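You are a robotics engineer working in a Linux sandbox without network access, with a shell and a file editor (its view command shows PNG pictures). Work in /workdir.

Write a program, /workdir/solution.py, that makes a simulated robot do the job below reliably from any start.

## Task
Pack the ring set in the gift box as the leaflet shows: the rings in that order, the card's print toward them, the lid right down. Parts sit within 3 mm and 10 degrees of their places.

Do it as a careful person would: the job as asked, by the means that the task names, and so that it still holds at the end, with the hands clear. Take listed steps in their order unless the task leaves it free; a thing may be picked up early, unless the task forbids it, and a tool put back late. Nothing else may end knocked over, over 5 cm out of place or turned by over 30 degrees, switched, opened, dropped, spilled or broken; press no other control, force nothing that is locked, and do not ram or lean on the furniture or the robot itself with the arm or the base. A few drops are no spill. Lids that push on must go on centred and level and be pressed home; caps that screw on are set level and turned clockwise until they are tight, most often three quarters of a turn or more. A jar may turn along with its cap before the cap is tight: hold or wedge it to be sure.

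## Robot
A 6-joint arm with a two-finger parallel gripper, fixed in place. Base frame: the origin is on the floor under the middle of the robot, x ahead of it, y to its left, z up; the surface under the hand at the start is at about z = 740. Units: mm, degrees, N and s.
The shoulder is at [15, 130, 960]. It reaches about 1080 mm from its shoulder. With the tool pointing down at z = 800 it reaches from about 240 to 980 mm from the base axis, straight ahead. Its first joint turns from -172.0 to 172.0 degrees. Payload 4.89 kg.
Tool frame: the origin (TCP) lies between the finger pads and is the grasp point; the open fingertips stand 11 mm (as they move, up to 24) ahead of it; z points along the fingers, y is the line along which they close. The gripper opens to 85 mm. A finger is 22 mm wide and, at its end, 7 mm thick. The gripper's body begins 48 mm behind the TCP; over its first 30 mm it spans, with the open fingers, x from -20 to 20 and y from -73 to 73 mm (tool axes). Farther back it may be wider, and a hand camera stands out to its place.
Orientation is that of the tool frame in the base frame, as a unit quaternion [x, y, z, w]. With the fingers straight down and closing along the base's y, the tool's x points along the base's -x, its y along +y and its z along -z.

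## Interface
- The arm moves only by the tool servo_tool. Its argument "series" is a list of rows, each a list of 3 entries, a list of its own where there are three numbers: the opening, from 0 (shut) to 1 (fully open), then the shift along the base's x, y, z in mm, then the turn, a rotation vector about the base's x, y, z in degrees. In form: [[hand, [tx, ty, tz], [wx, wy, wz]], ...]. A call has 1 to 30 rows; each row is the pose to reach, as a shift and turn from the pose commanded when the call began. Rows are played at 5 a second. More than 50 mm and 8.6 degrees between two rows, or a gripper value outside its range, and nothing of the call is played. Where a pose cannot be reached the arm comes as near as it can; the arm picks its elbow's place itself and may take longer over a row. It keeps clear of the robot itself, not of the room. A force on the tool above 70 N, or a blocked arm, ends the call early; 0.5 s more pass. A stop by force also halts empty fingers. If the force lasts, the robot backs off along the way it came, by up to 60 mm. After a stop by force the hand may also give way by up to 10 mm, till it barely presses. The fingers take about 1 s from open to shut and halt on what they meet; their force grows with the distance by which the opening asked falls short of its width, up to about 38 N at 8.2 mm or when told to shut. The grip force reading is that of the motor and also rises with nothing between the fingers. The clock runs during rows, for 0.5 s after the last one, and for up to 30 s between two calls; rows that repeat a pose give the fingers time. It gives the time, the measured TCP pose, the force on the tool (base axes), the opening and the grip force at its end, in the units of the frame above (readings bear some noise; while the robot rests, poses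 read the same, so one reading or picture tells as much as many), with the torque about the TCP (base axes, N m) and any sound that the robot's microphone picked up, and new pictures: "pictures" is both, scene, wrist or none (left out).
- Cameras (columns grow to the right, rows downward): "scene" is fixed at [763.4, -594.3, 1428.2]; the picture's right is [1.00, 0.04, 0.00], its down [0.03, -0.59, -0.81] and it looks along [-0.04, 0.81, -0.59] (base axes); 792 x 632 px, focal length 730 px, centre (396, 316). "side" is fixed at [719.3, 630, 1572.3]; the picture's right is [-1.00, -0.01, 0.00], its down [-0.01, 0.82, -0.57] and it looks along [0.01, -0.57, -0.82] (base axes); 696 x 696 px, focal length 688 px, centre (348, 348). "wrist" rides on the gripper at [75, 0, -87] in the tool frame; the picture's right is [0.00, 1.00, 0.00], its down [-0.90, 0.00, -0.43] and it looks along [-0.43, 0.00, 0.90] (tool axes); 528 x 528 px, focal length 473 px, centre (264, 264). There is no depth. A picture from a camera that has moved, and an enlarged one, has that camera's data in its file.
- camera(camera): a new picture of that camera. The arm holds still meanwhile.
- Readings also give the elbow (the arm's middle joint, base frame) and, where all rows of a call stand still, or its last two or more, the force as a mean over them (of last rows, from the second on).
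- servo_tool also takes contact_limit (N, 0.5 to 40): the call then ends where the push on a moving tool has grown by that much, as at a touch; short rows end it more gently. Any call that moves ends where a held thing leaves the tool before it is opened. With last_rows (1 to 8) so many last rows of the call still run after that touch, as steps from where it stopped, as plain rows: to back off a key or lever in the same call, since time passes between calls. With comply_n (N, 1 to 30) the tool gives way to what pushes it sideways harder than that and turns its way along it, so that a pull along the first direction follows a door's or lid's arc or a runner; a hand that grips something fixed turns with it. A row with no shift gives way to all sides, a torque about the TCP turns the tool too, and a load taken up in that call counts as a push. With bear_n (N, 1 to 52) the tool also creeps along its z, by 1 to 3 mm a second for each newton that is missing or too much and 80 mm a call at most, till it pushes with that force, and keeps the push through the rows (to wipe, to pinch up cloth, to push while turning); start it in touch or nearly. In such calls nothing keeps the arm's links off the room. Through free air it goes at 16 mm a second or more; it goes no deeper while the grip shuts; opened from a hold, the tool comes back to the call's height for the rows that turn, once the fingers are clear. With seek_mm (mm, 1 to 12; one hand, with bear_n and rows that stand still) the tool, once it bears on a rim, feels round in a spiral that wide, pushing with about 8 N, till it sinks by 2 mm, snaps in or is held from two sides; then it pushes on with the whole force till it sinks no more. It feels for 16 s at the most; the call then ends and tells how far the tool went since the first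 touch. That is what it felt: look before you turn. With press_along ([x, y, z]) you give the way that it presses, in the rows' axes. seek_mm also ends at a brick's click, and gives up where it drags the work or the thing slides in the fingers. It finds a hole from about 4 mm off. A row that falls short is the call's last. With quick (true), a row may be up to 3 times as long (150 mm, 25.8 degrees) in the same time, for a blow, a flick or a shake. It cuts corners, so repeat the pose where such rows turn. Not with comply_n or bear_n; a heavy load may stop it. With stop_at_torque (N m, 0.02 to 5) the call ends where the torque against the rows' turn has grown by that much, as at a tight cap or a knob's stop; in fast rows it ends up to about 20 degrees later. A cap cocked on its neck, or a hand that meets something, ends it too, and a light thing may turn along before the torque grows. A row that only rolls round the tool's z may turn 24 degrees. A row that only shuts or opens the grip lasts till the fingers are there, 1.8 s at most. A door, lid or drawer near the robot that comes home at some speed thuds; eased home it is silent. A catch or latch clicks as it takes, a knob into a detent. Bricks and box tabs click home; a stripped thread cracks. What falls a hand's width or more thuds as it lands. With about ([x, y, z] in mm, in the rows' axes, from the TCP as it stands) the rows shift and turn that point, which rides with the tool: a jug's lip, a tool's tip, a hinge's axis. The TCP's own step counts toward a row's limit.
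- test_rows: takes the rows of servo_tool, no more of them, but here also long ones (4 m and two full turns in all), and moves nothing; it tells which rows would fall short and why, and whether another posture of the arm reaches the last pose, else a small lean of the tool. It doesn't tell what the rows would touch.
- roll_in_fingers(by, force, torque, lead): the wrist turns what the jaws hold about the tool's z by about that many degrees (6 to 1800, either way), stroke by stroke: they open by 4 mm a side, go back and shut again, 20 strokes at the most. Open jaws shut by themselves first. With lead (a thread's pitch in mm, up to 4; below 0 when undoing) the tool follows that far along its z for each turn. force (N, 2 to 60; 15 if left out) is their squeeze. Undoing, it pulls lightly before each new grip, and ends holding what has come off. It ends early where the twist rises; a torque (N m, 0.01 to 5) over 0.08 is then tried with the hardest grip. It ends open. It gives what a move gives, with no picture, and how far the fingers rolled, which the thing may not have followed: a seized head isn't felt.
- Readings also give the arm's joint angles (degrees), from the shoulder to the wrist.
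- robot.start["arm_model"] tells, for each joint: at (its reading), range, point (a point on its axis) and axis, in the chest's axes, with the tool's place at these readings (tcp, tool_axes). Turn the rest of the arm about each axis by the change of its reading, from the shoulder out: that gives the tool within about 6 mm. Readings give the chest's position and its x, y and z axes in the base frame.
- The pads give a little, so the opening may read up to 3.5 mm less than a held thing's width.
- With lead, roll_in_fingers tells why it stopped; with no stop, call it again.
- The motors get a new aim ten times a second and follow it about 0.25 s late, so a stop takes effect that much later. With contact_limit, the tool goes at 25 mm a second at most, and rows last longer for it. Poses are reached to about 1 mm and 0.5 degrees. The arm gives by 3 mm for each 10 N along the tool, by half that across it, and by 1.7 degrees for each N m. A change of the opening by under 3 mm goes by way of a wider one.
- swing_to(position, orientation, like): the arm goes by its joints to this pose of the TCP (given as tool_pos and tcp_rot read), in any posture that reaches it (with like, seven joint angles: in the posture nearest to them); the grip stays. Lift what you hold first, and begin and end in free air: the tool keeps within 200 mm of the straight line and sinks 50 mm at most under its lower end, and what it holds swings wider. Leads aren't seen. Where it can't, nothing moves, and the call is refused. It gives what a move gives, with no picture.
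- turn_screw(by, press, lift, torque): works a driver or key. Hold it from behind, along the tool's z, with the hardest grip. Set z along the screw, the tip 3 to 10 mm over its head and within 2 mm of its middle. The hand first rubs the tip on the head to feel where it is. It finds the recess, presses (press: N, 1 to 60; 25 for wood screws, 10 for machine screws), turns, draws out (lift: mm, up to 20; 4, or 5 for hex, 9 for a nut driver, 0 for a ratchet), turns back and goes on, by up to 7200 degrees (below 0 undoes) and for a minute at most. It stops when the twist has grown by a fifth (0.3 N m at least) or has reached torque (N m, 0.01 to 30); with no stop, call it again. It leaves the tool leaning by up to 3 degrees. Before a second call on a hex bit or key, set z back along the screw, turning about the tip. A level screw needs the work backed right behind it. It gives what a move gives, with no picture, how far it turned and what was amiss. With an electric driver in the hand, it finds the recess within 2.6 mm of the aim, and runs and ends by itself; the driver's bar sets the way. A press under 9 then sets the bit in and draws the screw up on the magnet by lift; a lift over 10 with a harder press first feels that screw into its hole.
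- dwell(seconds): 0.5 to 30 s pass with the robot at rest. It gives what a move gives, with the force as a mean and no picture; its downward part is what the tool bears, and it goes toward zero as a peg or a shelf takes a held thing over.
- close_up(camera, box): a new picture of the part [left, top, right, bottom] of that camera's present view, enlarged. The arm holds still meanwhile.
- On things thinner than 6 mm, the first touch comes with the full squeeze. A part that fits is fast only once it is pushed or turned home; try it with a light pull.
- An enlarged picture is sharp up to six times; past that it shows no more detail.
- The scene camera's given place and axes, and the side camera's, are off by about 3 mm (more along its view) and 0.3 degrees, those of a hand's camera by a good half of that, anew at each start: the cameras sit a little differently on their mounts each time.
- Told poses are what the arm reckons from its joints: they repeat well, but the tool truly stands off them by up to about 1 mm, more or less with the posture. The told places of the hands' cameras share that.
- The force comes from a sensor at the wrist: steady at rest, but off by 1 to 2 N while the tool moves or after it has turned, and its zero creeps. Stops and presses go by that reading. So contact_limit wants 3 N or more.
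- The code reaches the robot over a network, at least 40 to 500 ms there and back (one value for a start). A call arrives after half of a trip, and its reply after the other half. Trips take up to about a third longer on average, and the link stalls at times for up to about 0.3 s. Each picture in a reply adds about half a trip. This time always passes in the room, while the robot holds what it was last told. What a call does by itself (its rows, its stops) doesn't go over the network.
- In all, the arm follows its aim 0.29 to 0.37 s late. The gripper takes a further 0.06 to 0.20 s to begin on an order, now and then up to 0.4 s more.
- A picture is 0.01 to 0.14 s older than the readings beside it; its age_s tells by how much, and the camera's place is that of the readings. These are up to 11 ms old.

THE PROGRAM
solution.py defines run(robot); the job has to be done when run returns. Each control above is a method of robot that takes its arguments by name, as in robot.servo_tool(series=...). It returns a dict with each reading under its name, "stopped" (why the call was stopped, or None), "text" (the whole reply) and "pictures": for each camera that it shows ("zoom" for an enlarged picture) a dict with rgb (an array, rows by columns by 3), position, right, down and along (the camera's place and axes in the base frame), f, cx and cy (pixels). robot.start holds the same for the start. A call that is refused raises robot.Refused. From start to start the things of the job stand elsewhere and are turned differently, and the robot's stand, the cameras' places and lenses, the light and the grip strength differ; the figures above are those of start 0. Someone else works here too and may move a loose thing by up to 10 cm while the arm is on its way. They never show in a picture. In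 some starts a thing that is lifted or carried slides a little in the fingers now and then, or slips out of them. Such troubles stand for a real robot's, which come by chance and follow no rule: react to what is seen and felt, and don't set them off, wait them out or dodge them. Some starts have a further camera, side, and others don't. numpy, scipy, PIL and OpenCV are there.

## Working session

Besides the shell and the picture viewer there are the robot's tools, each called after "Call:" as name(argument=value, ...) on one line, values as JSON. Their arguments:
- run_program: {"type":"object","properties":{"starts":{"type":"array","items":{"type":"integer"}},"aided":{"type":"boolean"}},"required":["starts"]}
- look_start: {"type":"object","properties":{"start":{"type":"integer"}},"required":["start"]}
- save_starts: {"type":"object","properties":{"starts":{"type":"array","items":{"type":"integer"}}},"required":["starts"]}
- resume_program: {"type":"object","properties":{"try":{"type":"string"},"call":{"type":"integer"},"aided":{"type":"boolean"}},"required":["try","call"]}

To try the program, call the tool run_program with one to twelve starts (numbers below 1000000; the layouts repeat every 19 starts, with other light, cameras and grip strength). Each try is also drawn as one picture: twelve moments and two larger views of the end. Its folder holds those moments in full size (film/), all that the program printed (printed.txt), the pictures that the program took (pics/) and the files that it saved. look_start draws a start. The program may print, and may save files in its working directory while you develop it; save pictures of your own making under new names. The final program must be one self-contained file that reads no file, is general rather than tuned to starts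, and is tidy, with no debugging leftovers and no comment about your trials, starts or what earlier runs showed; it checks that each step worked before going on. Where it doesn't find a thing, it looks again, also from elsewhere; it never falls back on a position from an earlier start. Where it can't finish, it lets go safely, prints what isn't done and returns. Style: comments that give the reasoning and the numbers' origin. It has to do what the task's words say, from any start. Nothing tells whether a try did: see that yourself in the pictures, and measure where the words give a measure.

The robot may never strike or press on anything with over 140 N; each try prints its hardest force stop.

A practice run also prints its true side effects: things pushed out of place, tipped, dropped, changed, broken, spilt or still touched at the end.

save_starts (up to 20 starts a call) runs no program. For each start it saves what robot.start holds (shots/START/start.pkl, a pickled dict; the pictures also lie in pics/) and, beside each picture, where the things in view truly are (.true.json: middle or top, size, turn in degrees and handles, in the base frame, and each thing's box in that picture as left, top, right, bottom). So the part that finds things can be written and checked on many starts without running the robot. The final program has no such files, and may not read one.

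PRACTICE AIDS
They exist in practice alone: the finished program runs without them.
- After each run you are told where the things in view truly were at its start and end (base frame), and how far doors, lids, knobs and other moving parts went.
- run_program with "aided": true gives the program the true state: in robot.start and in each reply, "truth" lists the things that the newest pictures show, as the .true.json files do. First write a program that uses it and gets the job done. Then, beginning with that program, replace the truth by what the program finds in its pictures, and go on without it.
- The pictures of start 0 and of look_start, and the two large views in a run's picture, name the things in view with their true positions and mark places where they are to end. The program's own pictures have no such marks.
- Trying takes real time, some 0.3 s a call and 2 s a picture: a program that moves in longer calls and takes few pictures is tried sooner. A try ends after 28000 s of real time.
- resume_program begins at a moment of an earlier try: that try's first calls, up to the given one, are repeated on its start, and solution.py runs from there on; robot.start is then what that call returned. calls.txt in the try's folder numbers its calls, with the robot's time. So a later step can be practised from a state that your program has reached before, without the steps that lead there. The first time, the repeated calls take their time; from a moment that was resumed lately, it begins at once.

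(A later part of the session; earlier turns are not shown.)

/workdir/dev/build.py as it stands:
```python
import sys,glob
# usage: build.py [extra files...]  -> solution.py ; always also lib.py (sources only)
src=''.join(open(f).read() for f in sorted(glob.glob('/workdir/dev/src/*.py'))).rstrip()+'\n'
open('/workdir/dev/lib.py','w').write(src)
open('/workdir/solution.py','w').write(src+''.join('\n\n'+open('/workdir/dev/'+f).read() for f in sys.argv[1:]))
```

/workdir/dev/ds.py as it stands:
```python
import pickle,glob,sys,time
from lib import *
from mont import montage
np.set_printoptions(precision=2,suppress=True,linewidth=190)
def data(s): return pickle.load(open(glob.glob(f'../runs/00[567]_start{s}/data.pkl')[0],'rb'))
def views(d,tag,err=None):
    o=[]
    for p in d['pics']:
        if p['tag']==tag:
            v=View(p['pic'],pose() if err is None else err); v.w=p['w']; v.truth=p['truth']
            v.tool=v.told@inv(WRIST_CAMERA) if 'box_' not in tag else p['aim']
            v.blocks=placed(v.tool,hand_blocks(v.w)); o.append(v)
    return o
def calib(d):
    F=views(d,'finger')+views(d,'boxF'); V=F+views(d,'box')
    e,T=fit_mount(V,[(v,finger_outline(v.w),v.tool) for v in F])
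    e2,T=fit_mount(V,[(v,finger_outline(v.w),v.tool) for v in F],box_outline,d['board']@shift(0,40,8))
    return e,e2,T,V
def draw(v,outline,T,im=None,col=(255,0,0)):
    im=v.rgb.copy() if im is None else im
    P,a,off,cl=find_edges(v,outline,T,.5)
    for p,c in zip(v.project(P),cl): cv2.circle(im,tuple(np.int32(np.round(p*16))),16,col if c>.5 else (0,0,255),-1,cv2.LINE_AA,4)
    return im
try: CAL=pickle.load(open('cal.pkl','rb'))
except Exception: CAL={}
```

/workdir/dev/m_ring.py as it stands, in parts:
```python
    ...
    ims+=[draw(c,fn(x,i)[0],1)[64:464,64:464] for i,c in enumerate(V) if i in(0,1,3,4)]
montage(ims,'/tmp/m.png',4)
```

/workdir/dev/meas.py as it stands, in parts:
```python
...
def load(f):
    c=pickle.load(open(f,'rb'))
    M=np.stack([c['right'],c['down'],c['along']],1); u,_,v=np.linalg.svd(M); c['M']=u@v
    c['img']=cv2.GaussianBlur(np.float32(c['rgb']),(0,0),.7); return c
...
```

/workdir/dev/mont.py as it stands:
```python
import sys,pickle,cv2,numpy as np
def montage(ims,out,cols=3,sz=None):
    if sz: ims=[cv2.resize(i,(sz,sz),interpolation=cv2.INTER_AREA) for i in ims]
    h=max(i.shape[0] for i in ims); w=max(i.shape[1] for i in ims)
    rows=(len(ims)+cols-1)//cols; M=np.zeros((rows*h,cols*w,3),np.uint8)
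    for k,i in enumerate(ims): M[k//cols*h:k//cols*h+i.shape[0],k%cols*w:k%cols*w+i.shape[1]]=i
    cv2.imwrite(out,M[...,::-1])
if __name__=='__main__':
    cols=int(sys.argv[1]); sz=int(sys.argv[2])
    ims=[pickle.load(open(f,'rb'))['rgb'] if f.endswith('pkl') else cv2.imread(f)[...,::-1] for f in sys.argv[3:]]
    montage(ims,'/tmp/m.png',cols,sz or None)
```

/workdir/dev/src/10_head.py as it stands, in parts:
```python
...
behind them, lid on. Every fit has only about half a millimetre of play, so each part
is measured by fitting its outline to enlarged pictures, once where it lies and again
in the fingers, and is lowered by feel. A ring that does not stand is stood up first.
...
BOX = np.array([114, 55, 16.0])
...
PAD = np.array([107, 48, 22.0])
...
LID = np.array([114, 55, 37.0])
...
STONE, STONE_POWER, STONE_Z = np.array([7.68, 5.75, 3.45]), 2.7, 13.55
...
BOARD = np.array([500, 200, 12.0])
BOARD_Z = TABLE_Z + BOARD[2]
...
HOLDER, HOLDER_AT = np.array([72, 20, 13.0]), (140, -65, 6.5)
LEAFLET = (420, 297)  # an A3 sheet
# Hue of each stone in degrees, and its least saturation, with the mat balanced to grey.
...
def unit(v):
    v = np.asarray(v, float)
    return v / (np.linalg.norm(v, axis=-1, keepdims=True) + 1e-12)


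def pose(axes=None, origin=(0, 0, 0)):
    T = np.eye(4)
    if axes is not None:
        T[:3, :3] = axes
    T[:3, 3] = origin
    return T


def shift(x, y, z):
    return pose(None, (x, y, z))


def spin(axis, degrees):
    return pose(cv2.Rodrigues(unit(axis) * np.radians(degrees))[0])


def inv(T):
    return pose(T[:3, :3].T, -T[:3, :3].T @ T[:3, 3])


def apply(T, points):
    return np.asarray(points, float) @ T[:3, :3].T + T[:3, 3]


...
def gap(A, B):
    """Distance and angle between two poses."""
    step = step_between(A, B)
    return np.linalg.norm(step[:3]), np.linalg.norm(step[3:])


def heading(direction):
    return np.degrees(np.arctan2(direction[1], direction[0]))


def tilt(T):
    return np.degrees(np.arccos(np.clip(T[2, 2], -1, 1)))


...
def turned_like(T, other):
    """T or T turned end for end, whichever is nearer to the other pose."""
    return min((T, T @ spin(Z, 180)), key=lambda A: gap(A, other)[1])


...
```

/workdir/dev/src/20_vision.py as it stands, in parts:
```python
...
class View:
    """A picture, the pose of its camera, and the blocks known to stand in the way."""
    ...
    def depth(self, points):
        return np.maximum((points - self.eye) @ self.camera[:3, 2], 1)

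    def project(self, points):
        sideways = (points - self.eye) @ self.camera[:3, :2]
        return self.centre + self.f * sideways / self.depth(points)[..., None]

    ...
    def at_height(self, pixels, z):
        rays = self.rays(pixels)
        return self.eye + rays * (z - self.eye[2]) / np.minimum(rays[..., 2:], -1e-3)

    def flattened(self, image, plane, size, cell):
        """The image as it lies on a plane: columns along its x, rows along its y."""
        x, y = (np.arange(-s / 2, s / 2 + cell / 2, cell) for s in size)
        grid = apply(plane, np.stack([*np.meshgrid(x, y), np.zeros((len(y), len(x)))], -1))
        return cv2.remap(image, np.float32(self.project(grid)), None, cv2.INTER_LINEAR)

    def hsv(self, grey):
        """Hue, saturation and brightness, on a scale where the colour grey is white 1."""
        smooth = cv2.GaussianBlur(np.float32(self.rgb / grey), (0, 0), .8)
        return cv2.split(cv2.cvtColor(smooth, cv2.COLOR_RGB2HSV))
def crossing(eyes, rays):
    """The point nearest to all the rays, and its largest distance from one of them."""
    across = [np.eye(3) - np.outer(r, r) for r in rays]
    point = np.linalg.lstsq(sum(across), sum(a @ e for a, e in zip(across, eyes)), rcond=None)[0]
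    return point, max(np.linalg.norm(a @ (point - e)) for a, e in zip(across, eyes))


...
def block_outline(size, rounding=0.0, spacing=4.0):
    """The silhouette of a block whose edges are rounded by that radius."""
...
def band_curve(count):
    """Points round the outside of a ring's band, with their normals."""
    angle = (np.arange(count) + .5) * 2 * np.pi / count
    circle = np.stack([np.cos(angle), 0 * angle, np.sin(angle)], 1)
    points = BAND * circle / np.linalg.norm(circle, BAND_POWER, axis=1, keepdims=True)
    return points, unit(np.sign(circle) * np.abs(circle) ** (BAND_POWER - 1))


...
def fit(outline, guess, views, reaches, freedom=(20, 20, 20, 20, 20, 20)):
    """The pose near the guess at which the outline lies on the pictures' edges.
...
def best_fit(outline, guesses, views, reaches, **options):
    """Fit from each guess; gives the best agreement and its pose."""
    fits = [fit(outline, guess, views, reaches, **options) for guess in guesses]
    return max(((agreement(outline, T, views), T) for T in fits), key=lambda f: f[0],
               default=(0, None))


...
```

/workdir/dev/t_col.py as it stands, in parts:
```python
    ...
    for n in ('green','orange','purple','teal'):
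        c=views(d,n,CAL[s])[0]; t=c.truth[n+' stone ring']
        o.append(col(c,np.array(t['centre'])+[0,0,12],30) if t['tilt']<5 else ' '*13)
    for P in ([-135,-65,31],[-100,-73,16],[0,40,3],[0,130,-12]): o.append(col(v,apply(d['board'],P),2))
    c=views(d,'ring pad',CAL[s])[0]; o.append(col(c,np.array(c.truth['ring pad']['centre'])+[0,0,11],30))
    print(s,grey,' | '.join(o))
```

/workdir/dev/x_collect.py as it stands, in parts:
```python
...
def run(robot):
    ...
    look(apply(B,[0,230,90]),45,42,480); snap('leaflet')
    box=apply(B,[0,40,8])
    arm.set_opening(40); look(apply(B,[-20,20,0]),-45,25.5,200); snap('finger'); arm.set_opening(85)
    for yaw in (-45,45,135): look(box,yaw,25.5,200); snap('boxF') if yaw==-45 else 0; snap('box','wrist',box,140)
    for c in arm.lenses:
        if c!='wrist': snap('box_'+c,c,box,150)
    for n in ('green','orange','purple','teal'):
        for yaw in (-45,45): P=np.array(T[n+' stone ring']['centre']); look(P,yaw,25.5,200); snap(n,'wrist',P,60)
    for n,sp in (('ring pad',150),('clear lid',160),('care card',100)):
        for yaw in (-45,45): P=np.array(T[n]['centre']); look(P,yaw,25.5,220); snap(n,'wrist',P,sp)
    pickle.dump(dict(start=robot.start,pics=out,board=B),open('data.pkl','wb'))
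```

```bash
cd /workdir/dev; python3 - <<'E'
s=open('src/20_vision.py').read()
a=s.index('    def flattened'); b=s.index('    def hsv')
s=s[:a]+'''    def flattened(self, image, plane, size, cell):
        """The image as it lies on a plane: columns along its x, rows along its y."""
        corner = inv(self.camera) @ plane @ shift(-size[0] / 2, -size[1] / 2, 0)
        lens = np.array([[self.f, 0, self.centre[0]], [0, self.f, self.centre[1]], [0, 0, 1]])
        return cv2.warpPerspective(image, lens @ (corner[:3, [0, 1, 3]] * [cell, cell, 1]),
                                   (int(size[0] / cell), int(size[1] / cell)),
                                   flags=cv2.INTER_LINEAR | cv2.WARP_INVERSE_MAP)

'''+s[b:]
open('src/20_vision.py','w').write(s)
s=open('src/10_head.py').read()
a=s.index('LEAFLET ='); b=s.index('X, Y, Z')
s=s[:a]+'''LEAFLET, LEAFLET_SLOPE = (420, 297), 63  # an A3 sheet that leans back
# Each stone's range of hue in degrees and its least saturation and brightness, all
# with the board's grey mat taken for white. Wood and gold have hues of 30 to 45.
STONE_COLOURS = {"green": (85, 145, .25, .35), "orange": (5, 25, .58, .75),
                 "purple": (245, 310, .22, .4), "teal": (155, 198, .27, .6),
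                 "pink": (315, 359, .11, 1.1)}

'''+s[b:]
open('src/10_head.py','w').write(s)
E
cat > src/30_find.py <<'E'
# -------------------------------------------------------------------- finding things
def is_wood(hue, saturation):
    return (hue > 22) & (hue < 62) & (saturation > .27)


def rectangles(view, image, rate, middle, span, cell, count=1, yaws=range(0, 180, 3)):
    """Level poses at the height of middle where rate(flattened image) peaks, best first."""
    peaks = []
    for yaw in yaws:
        plane = shift(*middle) @ spin(Z, yaw)
        rating = rate(view.flattened(image, plane, (span, span), cell))
        for _ in range(count):
            _, value, _, at = cv2.minMaxLoc(rating)
            peaks.append((value, plane @ shift(*(np.array(at) * cell - span / 2), 0)))
            cv2.circle(rating, at, int(8 / cell), -9, -1)
    return distinct(peaks, count, 8, 10)


def distinct(rated, count, distance, angle):
    """The best of the (rating, pose) pairs, leaving out those close to a better one."""
    kept = []
    for value, T in sorted(rated, key=lambda pair: -pair[0]):
        gaps = (gap(turned_like(T, other), other) for _, other in kept)
        if all(d > distance or a > angle for d, a in gaps):
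            kept.append((value, T))
        if len(kept) == count:
            break
    return kept


def patches(view, inside, around, size, middle, span, cell, count=1):
    """Rectangles of that size filled by one mask and framed by another; rated 0 to 1."""
    inner = np.round(np.array(size[:2]) / cell).astype(int)
    outer = inner + 2 * int(size[1] / 6 / cell)
    share = inner.prod() / outer.prod()

    def rate(flat):
        within, wider = cv2.blur(flat, tuple(inner)), cv2.blur(flat, tuple(outer))
        return within[..., 0] * (wider[..., 1] - share * within[..., 1]) / (1 - share)
    return rectangles(view, np.float32(np.dstack([inside, around])), rate, middle, span, cell, count)


def board_candidates(view):
    """A grey rectangle on the wooden table, anywhere in the arm's reach."""
    hue, saturation, value = view.hsv(128)
    wood = is_wood(hue, saturation)
    return patches(view, ~wood & (value > .2), wood & (value > .9), BOARD,
                   (650, 0, BOARD_Z), 1500, 5)


def box_candidates(view, grey, middle, span):
    hue, saturation, value = view.hsv(grey)
    blue = (hue > 190) & (hue < 245) & (saturation > .2) & (value < 1)
    return patches(view, blue, ~blue, BOX, (*middle[:2], BOARD_Z + 12), span, 1.5)


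def pad_candidates(view, grey, middle, span):
    _, saturation, value = view.hsv(grey)
    white = (saturation < .16) & (value > 1.35)
    return patches(view, white, ~white, PAD, (*middle[:2], BOARD_Z + PAD[2]), span, 1.5, 2)


def lid_candidates(view, grey, middle, span):
    """The clear lid shows only by faint edges: rate the four sides of its top.

    Edges are averaged along their length to lift them out of the grain, and count the
    same however strong, so that the lid's are not outdone by those of other things.
    """
    cell = 1.0
    hue, saturation, value = view.hsv(grey)
    # The lid dulls what lies behind it, so nothing in it is dark or of a full colour.
    dull = (value > .75) & (saturation < .36) & ~((hue > 190) & (saturation > .25))
    length, width = (int(side / cell) for side in LID[:2])

    def sides(flat, along, across):
        slope = cv2.blur(cv2.Sobel(flat, cv2.CV_32F, 0, 1, ksize=1), (15, 1))
        slope = slope - cv2.blur(slope, (1, 9))  # soft shadows drop out
        slope = cv2.sqrt(cv2.transform(slope * slope, np.ones((1, 3))))
        slope = cv2.dilate(slope ** 2 / (slope ** 2 + .7), np.ones((5, 1)))
        slope = cv2.blur(slope, (along, 1))
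        return np.roll(slope, across // 2, 0) * np.roll(slope, -(across // 2), 0)

    def rate(flat):
        lab = np.ascontiguousarray(flat[..., :3])
        edges = sides(lab, length, width) * sides(cv2.transpose(lab), width, length).T
        return np.maximum(edges, 0) ** .25 * cv2.blur(flat[..., 3], (length, width))
    return rectangles(view, np.dstack([view.lab, np.float32(dull)]), rate,
                      (*middle[:2], BOARD_Z + LID[2] - 2), span, cell, 3)


def tipped_guesses(tops, height):
    """Poses of a block under those top faces: level, or tipped over the board's edge."""
    tips = [pose()] + [spin(axis, 11) for axis in (X, -X, Y, -Y)]
    return [top @ tip @ shift(0, 0, -height / 2) for top in tops for tip in tips]


def colour_blobs(hsv, colour, paler=1.0):
    """(area in pixels, middle) of each blob of a stone's colour, and the mask of them."""
    low, high, saturation, value = STONE_COLOURS[colour]
    mask = np.uint8((hsv[0] > low) & (hsv[0] < high) & (hsv[1] > saturation * paler)
                    & (hsv[2] > value))
    mask = cv2.morphologyEx(mask, cv2.MORPH_OPEN, np.ones((3, 3)))
    _, _, stats, middles = cv2.connectedComponentsWithStats(mask)
    return list(zip(stats[1:, cv2.CC_STAT_AREA], middles[1:])), mask


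def stone_sightings(view, grey, colour):
    """(area in mm2, pixel) of each thing that may be that stone, largest first."""
    blobs, sightings = sorted(colour_blobs(view.hsv(grey), colour)[0], key=lambda b: -b[0]), []
    while blobs:
        scale = view.f / view.depth(view.at_height(blobs[0][1], BOARD_Z + 10))
        # Glints and the band cut a stone into pieces; gather those within its length.
        near = [np.linalg.norm(middle - blobs[0][1]) < 14 * scale for _, middle in blobs]
        areas, middles = zip(*itertools.compress(blobs, near))
        blobs = [blob for blob, taken in zip(blobs, near) if not taken]
        if 6 < sum(areas) / scale ** 2 < 300:
            sightings.append((sum(areas) / scale ** 2, np.average(middles, 0, areas)))
    return sightings


def ring_turns():
    """Orientations about 12 degrees apart; a ring looks the same turned half round."""
    k = np.arange(300) + .5
    angles = [(2.39996 * i, np.arccos(1 - i / 150), roll)  # a golden-angle spiral
              for i in k for roll in np.radians(np.arange(0, 180, 12))]
    return Rotation.from_euler("ZYZ", angles).as_matrix()


def ring_guesses(views, grey, colour, stone):
    """Poses of a ring round its stone at which the band lies along lines in the pictures."""
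    turns = ring_turns()
    points, normals = band_curve(28)
    free = points[:, 2] < 8
    points = (points[free] * .96 - Z * (STONE_Z + .7)) @ turns.transpose(0, 2, 1) + stone
    along = np.cross(normals[free], Y) @ turns.transpose(0, 2, 1)
    rating = np.zeros(len(turns))
    for view in views:
        dx, dy = (cv2.Sobel(view.lab, cv2.CV_32F, *order, scale=.25) for order in ((1, 0), (0, 1)))
        tensor = np.dstack([(dy * dy).sum(2), (dx * dx).sum(2), -2 * (dx * dy).sum(2)])
        tensor /= tensor[..., :2].sum(2, keepdims=True) + 16  # all clear lines count alike
        tensor = cv2.GaussianBlur(tensor, (0, 0), view.f / view.depth(stone))
        on_stone = np.float32(colour_blobs(view.hsv(grey), colour)[1])
        pixels = view.project(points)
        tx, ty = unit(view.project(points + along) - pixels).transpose(2, 0, 1)
        a, b, c, covered = cv2.split(cv2.remap(np.dstack([tensor, on_stone]), np.float32(pixels),
                                               None, cv2.INTER_LINEAR))
        lines = np.sqrt(np.maximum(a * tx * tx + b * ty * ty + c * tx * ty, 0))
        rating += np.where(covered > .5, .4, np.minimum(lines, .55)).mean(1)
    rated = [(rating[k], pose(turns[k], stone) @ shift(0, 0, -STONE_Z - .7))
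             for k in np.argsort(-rating)[:200]]
    return [T for _, T in distinct(rated, 6, 99, 18)]


def find_leaflet(view, grey, board):
    """The pose of the leaflet's sheet, from its foot: paper with bare wood in front."""
    hue, saturation, value = view.hsv(grey)
    masks = np.dstack([(saturation < .2) & (value > .9), is_wood(hue, saturation)])
    cell, strip = 2, 6

    def rate(flat):
        flat = cv2.blur(flat, (LEAFLET[0] // cell, strip))
        return np.roll(flat[..., 0], -strip // 2, 0) * np.roll(flat[..., 1], strip // 2 + 1, 0)
    value, foot = rectangles(view, np.float32(masks), rate, apply(board, (0, 330, -BOARD[2])),
                             760, cell, 1, heading(board[:3, 0]) + np.arange(-40, 40, 1.5))[0]
    return foot @ spin(X, LEAFLET_SLOPE) @ shift(0, LEAFLET[1] / 2, 0) if value > .4 else None


def read_leaflet(view, grey, leaflet):
    """The stones from left to right with the card behind them, as drawn from above.

    That drawing is the one with four large ovals in a level, evenly spaced row.
    """
    sheet = view.flattened(np.float32(view.rgb / grey), leaflet, (520, 300), .5)
    hsv = cv2.split(cv2.cvtColor(cv2.GaussianBlur(sheet, (0, 0), 1.5), cv2.COLOR_RGB2HSV))
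    ovals = [(*middle, area, colour) for colour in STONE_COLOURS
             for area, middle in colour_blobs(hsv, colour, .7)[0] if 300 < area < 4000]
    rows = []
    for row in itertools.combinations(sorted(ovals), 4):
        x, y, areas, colours = zip(*row)
        pitch = np.mean(np.diff(x))
        if len(set(colours)) == 4 and max(np.ptp(y), np.ptp(np.diff(x))) < .25 * pitch:
            rows.append((min(areas), colours, np.mean(x), np.mean(y), pitch))
    if not rows:
        return None
    _, colours, x, y, pitch = max(rows)
    # The beige pad reaches farther on the card's side of the row.
    beige = (hsv[0] > 25) & (hsv[0] < 70) & (hsv[1] > .12)
    below, above = (cv2.getRectSubPix(np.float32(beige), (int(3 * pitch), int(.35 * pitch)),
                                      (x, y + side * pitch)).mean() for side in (-1, 1))
    return list(colours if above > below - .3 else colours[::-1])


# Each of these gives (agreement, pose) of a part that lies near a place, from close views.
NARROWING = (7, 6, 5, 4, 3, 2, 1.5, 1, .7)


def measure_box(views, grey, near):
    tops = [T for view in views for _, T in box_candidates(view, grey, near, 240)]
    return best_fit(box_outline, [T @ shift(0, 0, -4) for T in tops], views, NARROWING,
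                    freedom=(20, 20, 2, .05, .05, 20))


def measure_pad(views, grey, near):
    tops = [T for view in views for _, T in pad_candidates(view, grey, near, 240)[:1]]
    bodies = [fit(block_outline(PAD), T, views, NARROWING[:5]) for T in tipped_guesses(tops, PAD[2])]
    return best_fit(pad_outline, [T @ spin(Z, end) for T in bodies for end in (0, 180)],
                    views, NARROWING[4:])


def measure_lid(views, grey, near):
    tops = [top for view in views for top in lid_candidates(view, grey, near, 220)]
    return best_fit(lid_outline, tipped_guesses([T for _, T in distinct(tops, 4, 3, 4)], LID[2]),
                    views, NARROWING[1:])


def stone_place(views, grey, colour, near):
    """Where the lines of sight to a stone cross, or None."""
    eyes, rays = [], []
    for view in views:
        for _, pixel in stone_sightings(view, grey, colour):
            if np.linalg.norm(view.at_height(pixel, near[2]) - near) < 45:
                eyes.append(view.eye)
                rays.append(view.rays(pixel))
                break
    if len(eyes) < 2:
        return None
    place, miss = crossing(eyes, rays)
    return place if miss < 4 else None


def measure_ring(views, grey, near, colour):
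    stone = stone_place(views, grey, colour, near)
    guesses = [] if stone is None else ring_guesses(views, grey, colour, stone)
    return best_fit(ring_outline, guesses, views, (3, 2.5, 2, 1.5, 1, .7, .5))


E
python3 build.py; cat > t_find.py <<'E'
from ds import *
what=sys.argv[1]; SS=[int(a) for a in sys.argv[2:]] or range(19,38); ims=[]
def cmp(T,t,off=0,per=180):
    if T is None: return 'NONE'
    c=apply(T,[0,0,off]); return '%4.1f y%4.1f t%4.1f'%(np.linalg.norm(c-t['centre']),(heading(T[:3,0])-t['yaw']+per/2)%per-per/2,tilt(T)-t['tilt'])
for s in SS:
    d=data(s); S=views(d,'survey',CAL[s]); B=d['board']; t0=time.time(); o=[]
    grey=np.median(S[1].flattened(S[1].rgb,B,(300,180),3).reshape(-1,3),0); TR=d['pics'][-1]['truth']
    if what=='board':
        for st in (d['start'],pickle.load(open(f'../shots/{s-19}/start.pkl','rb'))):
          for c in ('scene','side'):
            if c in st['pictures']:
                r,T=board_candidates(View(st['pictures'][c],pose()))[0]; o.append('%s %.2f %3.0f %2.0f'%(c,r,*gap(turned_like(T,B),B)))
        v=views(d,'leaflet',CAL[s])[0]; Lf=find_leaflet(v,grey,B); t=TR['ring set leaflet']
        o.append(str((apply(inv(shift(*t['centre'])@spin(Z,t['yaw'])),Lf[:3,3]).round().tolist(),round(heading(Lf[:3,0])-t['yaw']),''.join(c[0] for c in read_leaflet(v,grey,Lf) or []))))
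    if what=='ring':
        for n in ('green','orange','purple','teal'):
            V=views(d,n,CAL[s]); t=TR[n+' stone ring']; a,T=measure_ring(V,grey,np.array(t['centre']),n); o.append('%.2f %s(%3d)'%(a,cmp(T,t,3.2),t['tilt']))
            if a<.7: ims+=[draw(v,ring_outline,T) if T is not None else v.rgb for v in V]
    if what=='big':
        for n,f,ol,per in (('ring pad',measure_pad,pad_outline,360),('clear lid',measure_lid,lid_outline,180),('box',measure_box,box_outline,180)):
            V=views(d,n,CAL[s]); t=TR[n.replace('box','blue gift box')]; a,T=f(V,grey,np.array(t['centre'])); o.append('%.2f %s(%3d)'%(a,cmp(T,t,0,per),t['tilt']))
            if a<.6: ims+=[draw(v,ol,T) for v in V]
    if what=='rough':
        for n,f in (('ring pad',pad_candidates),('clear lid',lid_candidates)):
            c=distinct([c for v in S for c in f(v,grey,v.at_height(v.centre,760),520)],3,25,999)
            o.append(' '.join('%.2f:%3d'%(r,np.linalg.norm(T[:2,3]-TR[n]['centre'][:2])) for r,T in c))
        for n in STONE_COLOURS:
            t=TR[n+' stone ring']; c=sorted([(-a,np.linalg.norm(v.at_height(p,762)[:2]-t['centre'][:2])) for v in S for a,p in stone_sightings(v,grey,n)])
            o.append('%3d/%3d'%(max([-a for a,e in c if e<25],default=0),max([-a for a,e in c if e>=25],default=0)))
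    print(s,' | '.join(o),'%.0fs'%(time.time()-t0))
if ims: montage(ims[:12],'/tmp/m.png',4,396)
E
python3 t_find.py board; python3 t_find.py ring
```

```text
19 scene 0.82  11  0 | side 0.82   6  0 | scene 0.83   4  0 | side 0.86   1  0 | ([-3.0, -25.0, -1.0], -1, 'gopt') 1s
20 scene 0.74  13  0 | side 0.71  13  0 | scene 0.73  17  0 | side 0.79   7  0 | ([2.0, -23.0, -1.0], 1, 'gopt') 1s
21 scene 0.84   6  0 | side 0.85   6  0 | scene 0.87  17  0 | side 0.87   6  0 | ([0.0, -25.0, -1.0], 0, 'gopt') 1s
22 scene 0.75   1  0 | side 0.78  11  0 | scene 0.82   6  0 | side 0.71   4  0 | ([-1.0, -25.0, -1.0], 0, 'gopt') 1s
23 scene 0.78  16  0 | side 0.78   7  0 | scene 0.72   5  0 | side 0.79  17  0 | ([0.0, -24.0, -1.0], 0, 'gopt') 1s
24 scene 0.79   6  0 | side 0.74   1  0 | scene 0.80   6  0 | side 0.79   6  0 | ([-2.0, -24.0, -1.0], 0, 'gopt') 1s
25 scene 0.81   1  0 | side 0.83  10  0 | scene 0.81  17  0 | side 0.78  10  0 | ([1.0, -25.0, -1.0], 1, 'gopt') 1s
26 scene 0.73   7  0 | side 0.86   5  0 | scene 0.86  10  0 | side 0.85   5  0 | ([-4.0, -26.0, -1.0], 0, 'gopt') 1s
27 scene 0.85   5  0 | side 0.85  11  0 | scene 0.83  10  0 | side 0.84   5  0 | ([-0.0, -24.0, -1.0], 1, 'gopt') 1s
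28 scene 0.81   5  0 | side 0.83   5  0 | scene 0.78   6  0 | side 0.79   6  0 | ([2.0, -25.0, -1.0], 1, 'gopt') 1s
29 scene 0.79  12  0 | side 0.79   1  0 | scene 0.76   1  0 | side 0.85  10  0 | ([2.0, -24.0, -1.0], 1, 'gopt') 1s
30 scene 0.77  19  0 | side 0.80   2  0 | scene 0.71  11  0 | side 0.54  15  0 | ([4.0, -24.0, -1.0], 0, 'gopt') 1s
31 scene 0.77  10  0 | side 0.79  12  0 | scene 0.75   5  0 | side 0.80   5  0 | ([1.0, -24.0, -1.0], 0, 'gopt') 1s
32 scene 0.79   2  0 | side 0.79   5  0 | scene 0.84   2  0 | side 0.67   5  0 | ([-2.0, -25.0, -1.0], 1, 'gopt') 1s
33 scene 0.74  10  0 | side 0.79   6  0 | scene 0.74  15  0 | side 0.75   6  0 | ([1.0, -24.0, -1.0], -1, 'gopt') 1s
34 scene 0.73   6  0 | side 0.72  12  0 | scene 0.73  10  0 | side 0.84   5  0 | ([5.0, -24.0, -1.0], 0, 'gopt') 1s
35 scene 0.83   7  0 | side 0.82   7  0 | scene 0.84   6  0 | side 0.79   4  0 | ([5.0, -25.0, -1.0], 0, 'gopt') 1s
36 scene 0.68  27  0 | side 0.79   6  0 | scene 0.69  26  0 | side 0.80  16  0 | ([5.0, -24.0, -1.0], 0, 'gopt') 1s
37 scene 0.81  13  0 | side 0.78   5  0 | scene 0.82   5  0 | side 0.79   6  0 | ([-0.0, -24.0, -1.0], 1, 'gopt') 1s
19 0.93  0.6 y 0.7 t 0.0(173) | 0.97  0.6 y-0.9 t-0.3( 49) | 0.91  0.7 y-0.9 t 0.2(  0) | 0.92  1.0 y-0.8 t 0.3( 81) 1s
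20 0.95  1.3 y 0.5 t-0.6( 81) | 0.64  1.3 y11.5 t 7.1(  0) | 0.93  1.1 y-1.2 t-0.1(  4) | 0.97  0.3 y 0.2 t-0.0( 81) 1s
21 0.92  0.7 y-0.6 t 0.4( 81) | 0.96  1.0 y-0.0 t-0.3( 81) | 0.92  1.6 y-0.5 t 0.2( 81) | 0.92  1.1 y-1.3 t 1.4(  0) 1s
22 0.79  0.8 y 0.9 t 0.9(  0) | 0.90  1.1 y-1.2 t 0.4(  0) | 0.96  0.6 y-1.1 t 0.3(  0) | 0.92  1.1 y-1.1 t 0.5(  0) 1s
23 0.96  1.4 y-0.9 t 0.3(  0) | 0.91  0.6 y-1.9 t 0.1(  0) | 0.85  1.3 y-1.5 t 0.1(  0) | 0.92  1.5 y-1.1 t 0.3(  0) 1s
24 0.93  1.1 y-1.5 t 0.6(  0) | 0.91  1.1 y-1.2 t 0.2(  0) | 0.93  1.0 y-1.8 t 0.2(  0) | 0.95  0.7 y-0.1 t 0.0( 81) 1s
25 0.93  1.9 y-1.3 t 0.2(  0) | 0.97  1.2 y-0.4 t-0.7( 52) | 0.92  1.5 y-1.3 t 0.8(  0) | 0.95  1.7 y-0.6 t 0.0( 81) 1s
26 0.92  1.5 y-1.3 t 0.9(  0) | 0.92  0.5 y 0.2 t 0.1( 81) | 0.93  1.2 y-0.5 t-0.1( 81) | 0.94  1.5 y-1.2 t 0.5(  0) 1s
27 0.96  1.0 y 0.8 t 0.4( 79) | 0.92  0.8 y 0.1 t 0.2( 81) | 0.95  1.2 y-1.5 t 0.1(  0) | 0.89  0.7 y-0.9 t 0.2(  0) 1s
28 0.92  0.8 y-1.1 t 0.4(  0) | 0.92  0.5 y-0.4 t 0.6( 81) | 0.93  0.6 y-1.1 t 0.4(  0) | 0.91  1.1 y-0.7 t 0.3(  0) 1s
29 0.91  0.6 y-1.8 t 0.4(  0) | 0.92  1.4 y-1.4 t 0.5(  0) | 0.92  0.9 y-0.3 t 0.9(  0) | 0.89  0.9 y-0.4 t 0.1(  0) 1s
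30 0.90  0.4 y-0.8 t 0.9(  0) | 0.96  0.3 y-0.4 t 0.5( 81) | 0.93  0.8 y-0.9 t 0.2(  0) | 0.89  0.5 y-1.0 t 0.2(  0) 1s
31 0.90  1.9 y-0.9 t 0.7(  0) | 0.92  1.6 y-0.9 t 0.2(  0) | 0.89  1.5 y 0.1 t 1.0( 81) | 0.97  2.1 y-0.6 t 0.1( 81) 1s
32 0.94  1.0 y-0.8 t 0.1(  0) | 0.93  1.6 y-0.5 t 0.6(  0) | 0.90  0.9 y-1.2 t 0.6(  0) | 0.93  1.6 y-1.2 t 0.2(  0) 1s
33 0.92  0.4 y-1.2 t 0.7(  0) | 0.96  0.2 y-0.5 t-0.1( 81) | 0.94  0.4 y-0.0 t 0.1( 81) | 0.94  0.4 y-1.4 t 0.3(  0) 1s
34 0.82  1.1 y-1.3 t 0.3(  0) | 0.95  1.3 y-1.3 t 0.2(  0) | 0.95  0.8 y-0.3 t-0.3( 81) | 0.87  0.9 y-1.3 t 0.6(  0) 1s
35 0.96  1.3 y-1.0 t 0.4(  0) | 0.95  0.9 y 0.1 t 0.0( 81) | 0.90  1.2 y-1.6 t 0.2(  0) | 0.95  0.9 y-0.1 t 0.6( 81) 1s
36 0.91  0.9 y-1.1 t 0.4(  0) | 0.96  0.5 y 0.2 t 0.4( 81) | 0.94  1.4 y-0.4 t 0.2( 81) | 0.97  1.1 y 0.1 t-0.3( 81) 1s
37 0.90  0.8 y-1.6 t 1.6(  0) | 0.88  1.0 y-0.6 t 0.4(  0) | 0.92  0.8 y-1.5 t 0.4(  0) | 0.91  0.6 y-0.9 t 0.5(  0) 1s
```

```bash
cd /workdir/dev; python3 - <<'E'
s=open('src/20_vision.py').read()
s=s.replace("""    return points, unit(np.sign(circle)""","""    # The wire is wound as a helix that advances 0.9 mm a turn.
    points[:, 1] = -.9 * np.arctan2(circle[:, 0], -circle[:, 2]) / (2 * np.pi)
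    return points, unit(np.sign(circle)""")
open('src/20_vision.py','w').write(s)
E
python3 build.py; export OMP_NUM_THREADS=1; python3 t_find.py big > /tmp/a.txt & python3 t_find.py rough; wait; cat /tmp/a.txt
```

```text
19 0.88:  0 0.29:368 0.17: 45 | 0.97:  5 0.85:486 0.73:407 |   6/  0 |  89/  0 | 151/  0 |  48/  0 | 127/  0 4s
20 0.74:  0 0.31: 54 0.29: 48 | 0.95:  6 0.81:244 0.80:253 |  55/  0 | 101/  0 | 132/  0 |  24/  0 | 137/  0 5s
21 0.85:  1 0.46:263 0.45:226 | 0.91:394 0.90:  0 0.87: 65 |  29/  0 |  21/  0 |  58/  0 | 134/  0 | 121/  0 4s
22 0.86:  0 0.64:486 0.59:408 | 0.96:  3 0.90:316 0.59: 82 | 102/  0 |  84/  0 | 126/  0 | 140/  0 | 133/  0 4s
23 0.79:  5 0.36:474 0.24:275 | 0.90:  1 0.73:240 0.71:298 | 126/  0 | 106/  0 | 152/  0 | 126/  0 | 137/  0 4s
24 0.74:  1 0.31: 37 0.07:359 | 0.79:386 0.71:  7 0.66:295 | 109/  0 |  89/  0 | 132/  0 |  54/  0 | 129/  0 4s
25 0.83:  0 0.62:200 0.49:227 | 0.95: 11 0.77:235 0.73:228 | 126/  0 |  84/  0 | 147/  0 |  38/  0 | 131/  0 4s
26 0.82:  1 0.42:240 | 0.96:  4 0.83:149 0.75:169 |  98/  0 |  28/ 52 |  48/  0 | 133/  0 | 135/  0 3s
27 0.84:  1 0.31: 29 0.13:315 | 0.95:  1 0.89:326 0.61:221 |  64/  0 |  25/  0 | 149/  0 | 144/  0 | 139/  0 3s
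28 0.76:  6 0.50:288 | 0.96:  1 0.81: 79 0.80:344 | 108/  0 |  50/  0 | 148/  0 | 152/  0 | 132/  0 3s
29 0.80:  1 0.01:240 | 0.86:  8 0.77:444 0.67:320 | 127/  0 | 103/  0 | 159/  0 | 150/  0 | 128/  0 3s
30 0.84:  0 0.33:432 0.10:374 | 0.97:  3 0.81:367 0.75: 82 | 103/  0 |  10/  0 | 139/  0 | 141/  0 | 130/  0 3s
31 0.88:  1 0.27:489 0.26:457 | 0.91:  3 0.87:404 0.79:314 | 121/  0 |  75/  0 |  63/  0 |  40/  0 | 132/  0 3s
32 0.79:  1 0.37:373 0.00:236 | 0.97:  1 0.80:383 0.66:401 | 136/  0 |  82/  0 | 127/  0 | 153/  0 | 132/  0 3s
33 0.85:  0 0.42:447 0.31:128 | 0.96:  6 0.84:482 0.67:299 | 102/  0 |  17/  0 |  57/  0 | 158/ 50 | 131/  0 3s
34 0.86:  2 0.47:165 0.47:323 | 0.92:  1 0.88:329 | 121/  0 |  71/  0 |  24/  0 | 150/  0 | 130/  0 3s
35 0.82:  1 0.50:481 0.34:312 | 0.92:  2 0.80: 37 0.78:192 | 100/  0 |  18/  0 | 154/  0 |  43/  0 | 129/  0 4s
36 0.83:  0 0.58:379 0.55:175 | 0.94:  1 0.92:339 0.82: 57 | 112/ 27 |  54/  0 |  51/ 34 |  27/ 40 | 127/  0 3s
37 0.78:  2 0.46:518 0.46:496 | 0.93:  5 0.74:500 0.63:302 | 135/  0 | 105/  0 | 131/  0 | 147/  0 | 135/  0 3s
19 0.95  0.5 y-0.1 t 0.4(  0) | 0.86  0.7 y 0.3 t 0.0( 10) | 0.98  0.9 y-0.1 t 0.0(  0) 2s
20 0.93  0.7 y-0.2 t 0.1( 21) | 0.87  0.5 y 0.1 t 0.5( 10) | 0.96  0.4 y 0.1 t 0.0(  0) 2s
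21 0.95  1.1 y 0.0 t 0.1(  0) | 0.83  0.5 y-0.5 t 0.6(  0) | 0.96  1.0 y-0.1 t 0.0(  0) 2s
22 0.92  0.5 y 0.2 t 0.1(  0) | 0.85  1.0 y 0.6 t 0.1(  0) | 0.98  0.6 y 0.2 t 0.0(  0) 2s
23 0.96  1.5 y-0.3 t 0.3(  7) | 0.85  1.2 y-0.2 t 0.4(  0) | 0.97  1.1 y-0.0 t 0.0(  0) 2s
24 0.96  1.0 y-0.5 t-0.4( 11) | 0.91  1.8 y 0.2 t-0.3( 11) | 0.98  1.0 y-0.1 t 0.0(  0) 3s
25 0.92  1.3 y 0.5 t 0.2(  0) | 0.88  2.0 y-0.3 t-0.4( 10) | 0.98  1.8 y 0.0 t 0.0(  0) 2s
26 0.93  1.0 y-0.1 t 0.1(  0) | 0.78  0.0 y 0.5 t 0.6(  0) | 0.98  0.8 y 0.2 t 0.0(  0) 3s
27 0.97  0.6 y 0.6 t 0.7(  0) | 0.83  0.9 y 0.6 t 0.4(  0) | 0.98  1.1 y 0.3 t 0.0(  0) 3s
28 0.97  1.2 y 0.0 t-0.2( 12) | 0.86  1.5 y-0.3 t 0.3(  0) | 0.97  0.7 y-0.0 t 0.0(  0) 2s
29 0.99  1.1 y 0.7 t 0.7(  0) | 0.89  0.6 y 0.5 t-0.4( 11) | 0.98  0.3 y 0.2 t 0.0(  0) 2s
30 0.97  0.8 y 0.3 t 0.2(  0) | 0.84  1.4 y 0.4 t 0.5(  0) | 0.98  0.8 y-0.0 t 0.0(  0) 2s
31 0.97  1.8 y 0.2 t 0.1(  0) | 0.90  1.6 y-0.2 t-0.1(  9) | 0.94  1.3 y-0.0 t 0.0(  0) 2s
32 0.91  1.2 y 0.3 t 0.2( 10) | 0.75  1.1 y 0.3 t 0.3(  0) | 0.98  1.3 y 0.1 t 0.0(  0) 2s
33 0.96  0.5 y-0.6 t 0.2(  0) | 0.96  0.4 y-0.7 t-0.4( 13) | 0.98  0.5 y-0.2 t 0.0(  0) 2s
34 0.90  1.2 y 0.1 t 0.8(  0) | 0.88  1.1 y-0.4 t 0.3(  0) | 0.96  1.4 y-0.1 t 0.0(  0) 2s
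35 0.94  0.9 y 0.2 t-0.3(  9) | 0.75  0.5 y 0.3 t 0.5(  0) | 0.97  0.6 y 0.0 t 0.0(  0) 2s
36 0.98  1.1 y 0.2 t 0.6(  0) | 0.90  1.2 y 0.3 t 0.4(  0) | 0.97  0.6 y 0.1 t 0.0(  0) 2s
37 0.94  1.1 y 0.3 t-0.2( 12) | 0.92  0.9 y 0.3 t 0.5( 10) | 0.96  0.6 y 0.1 t 0.0(  0) 2s
```

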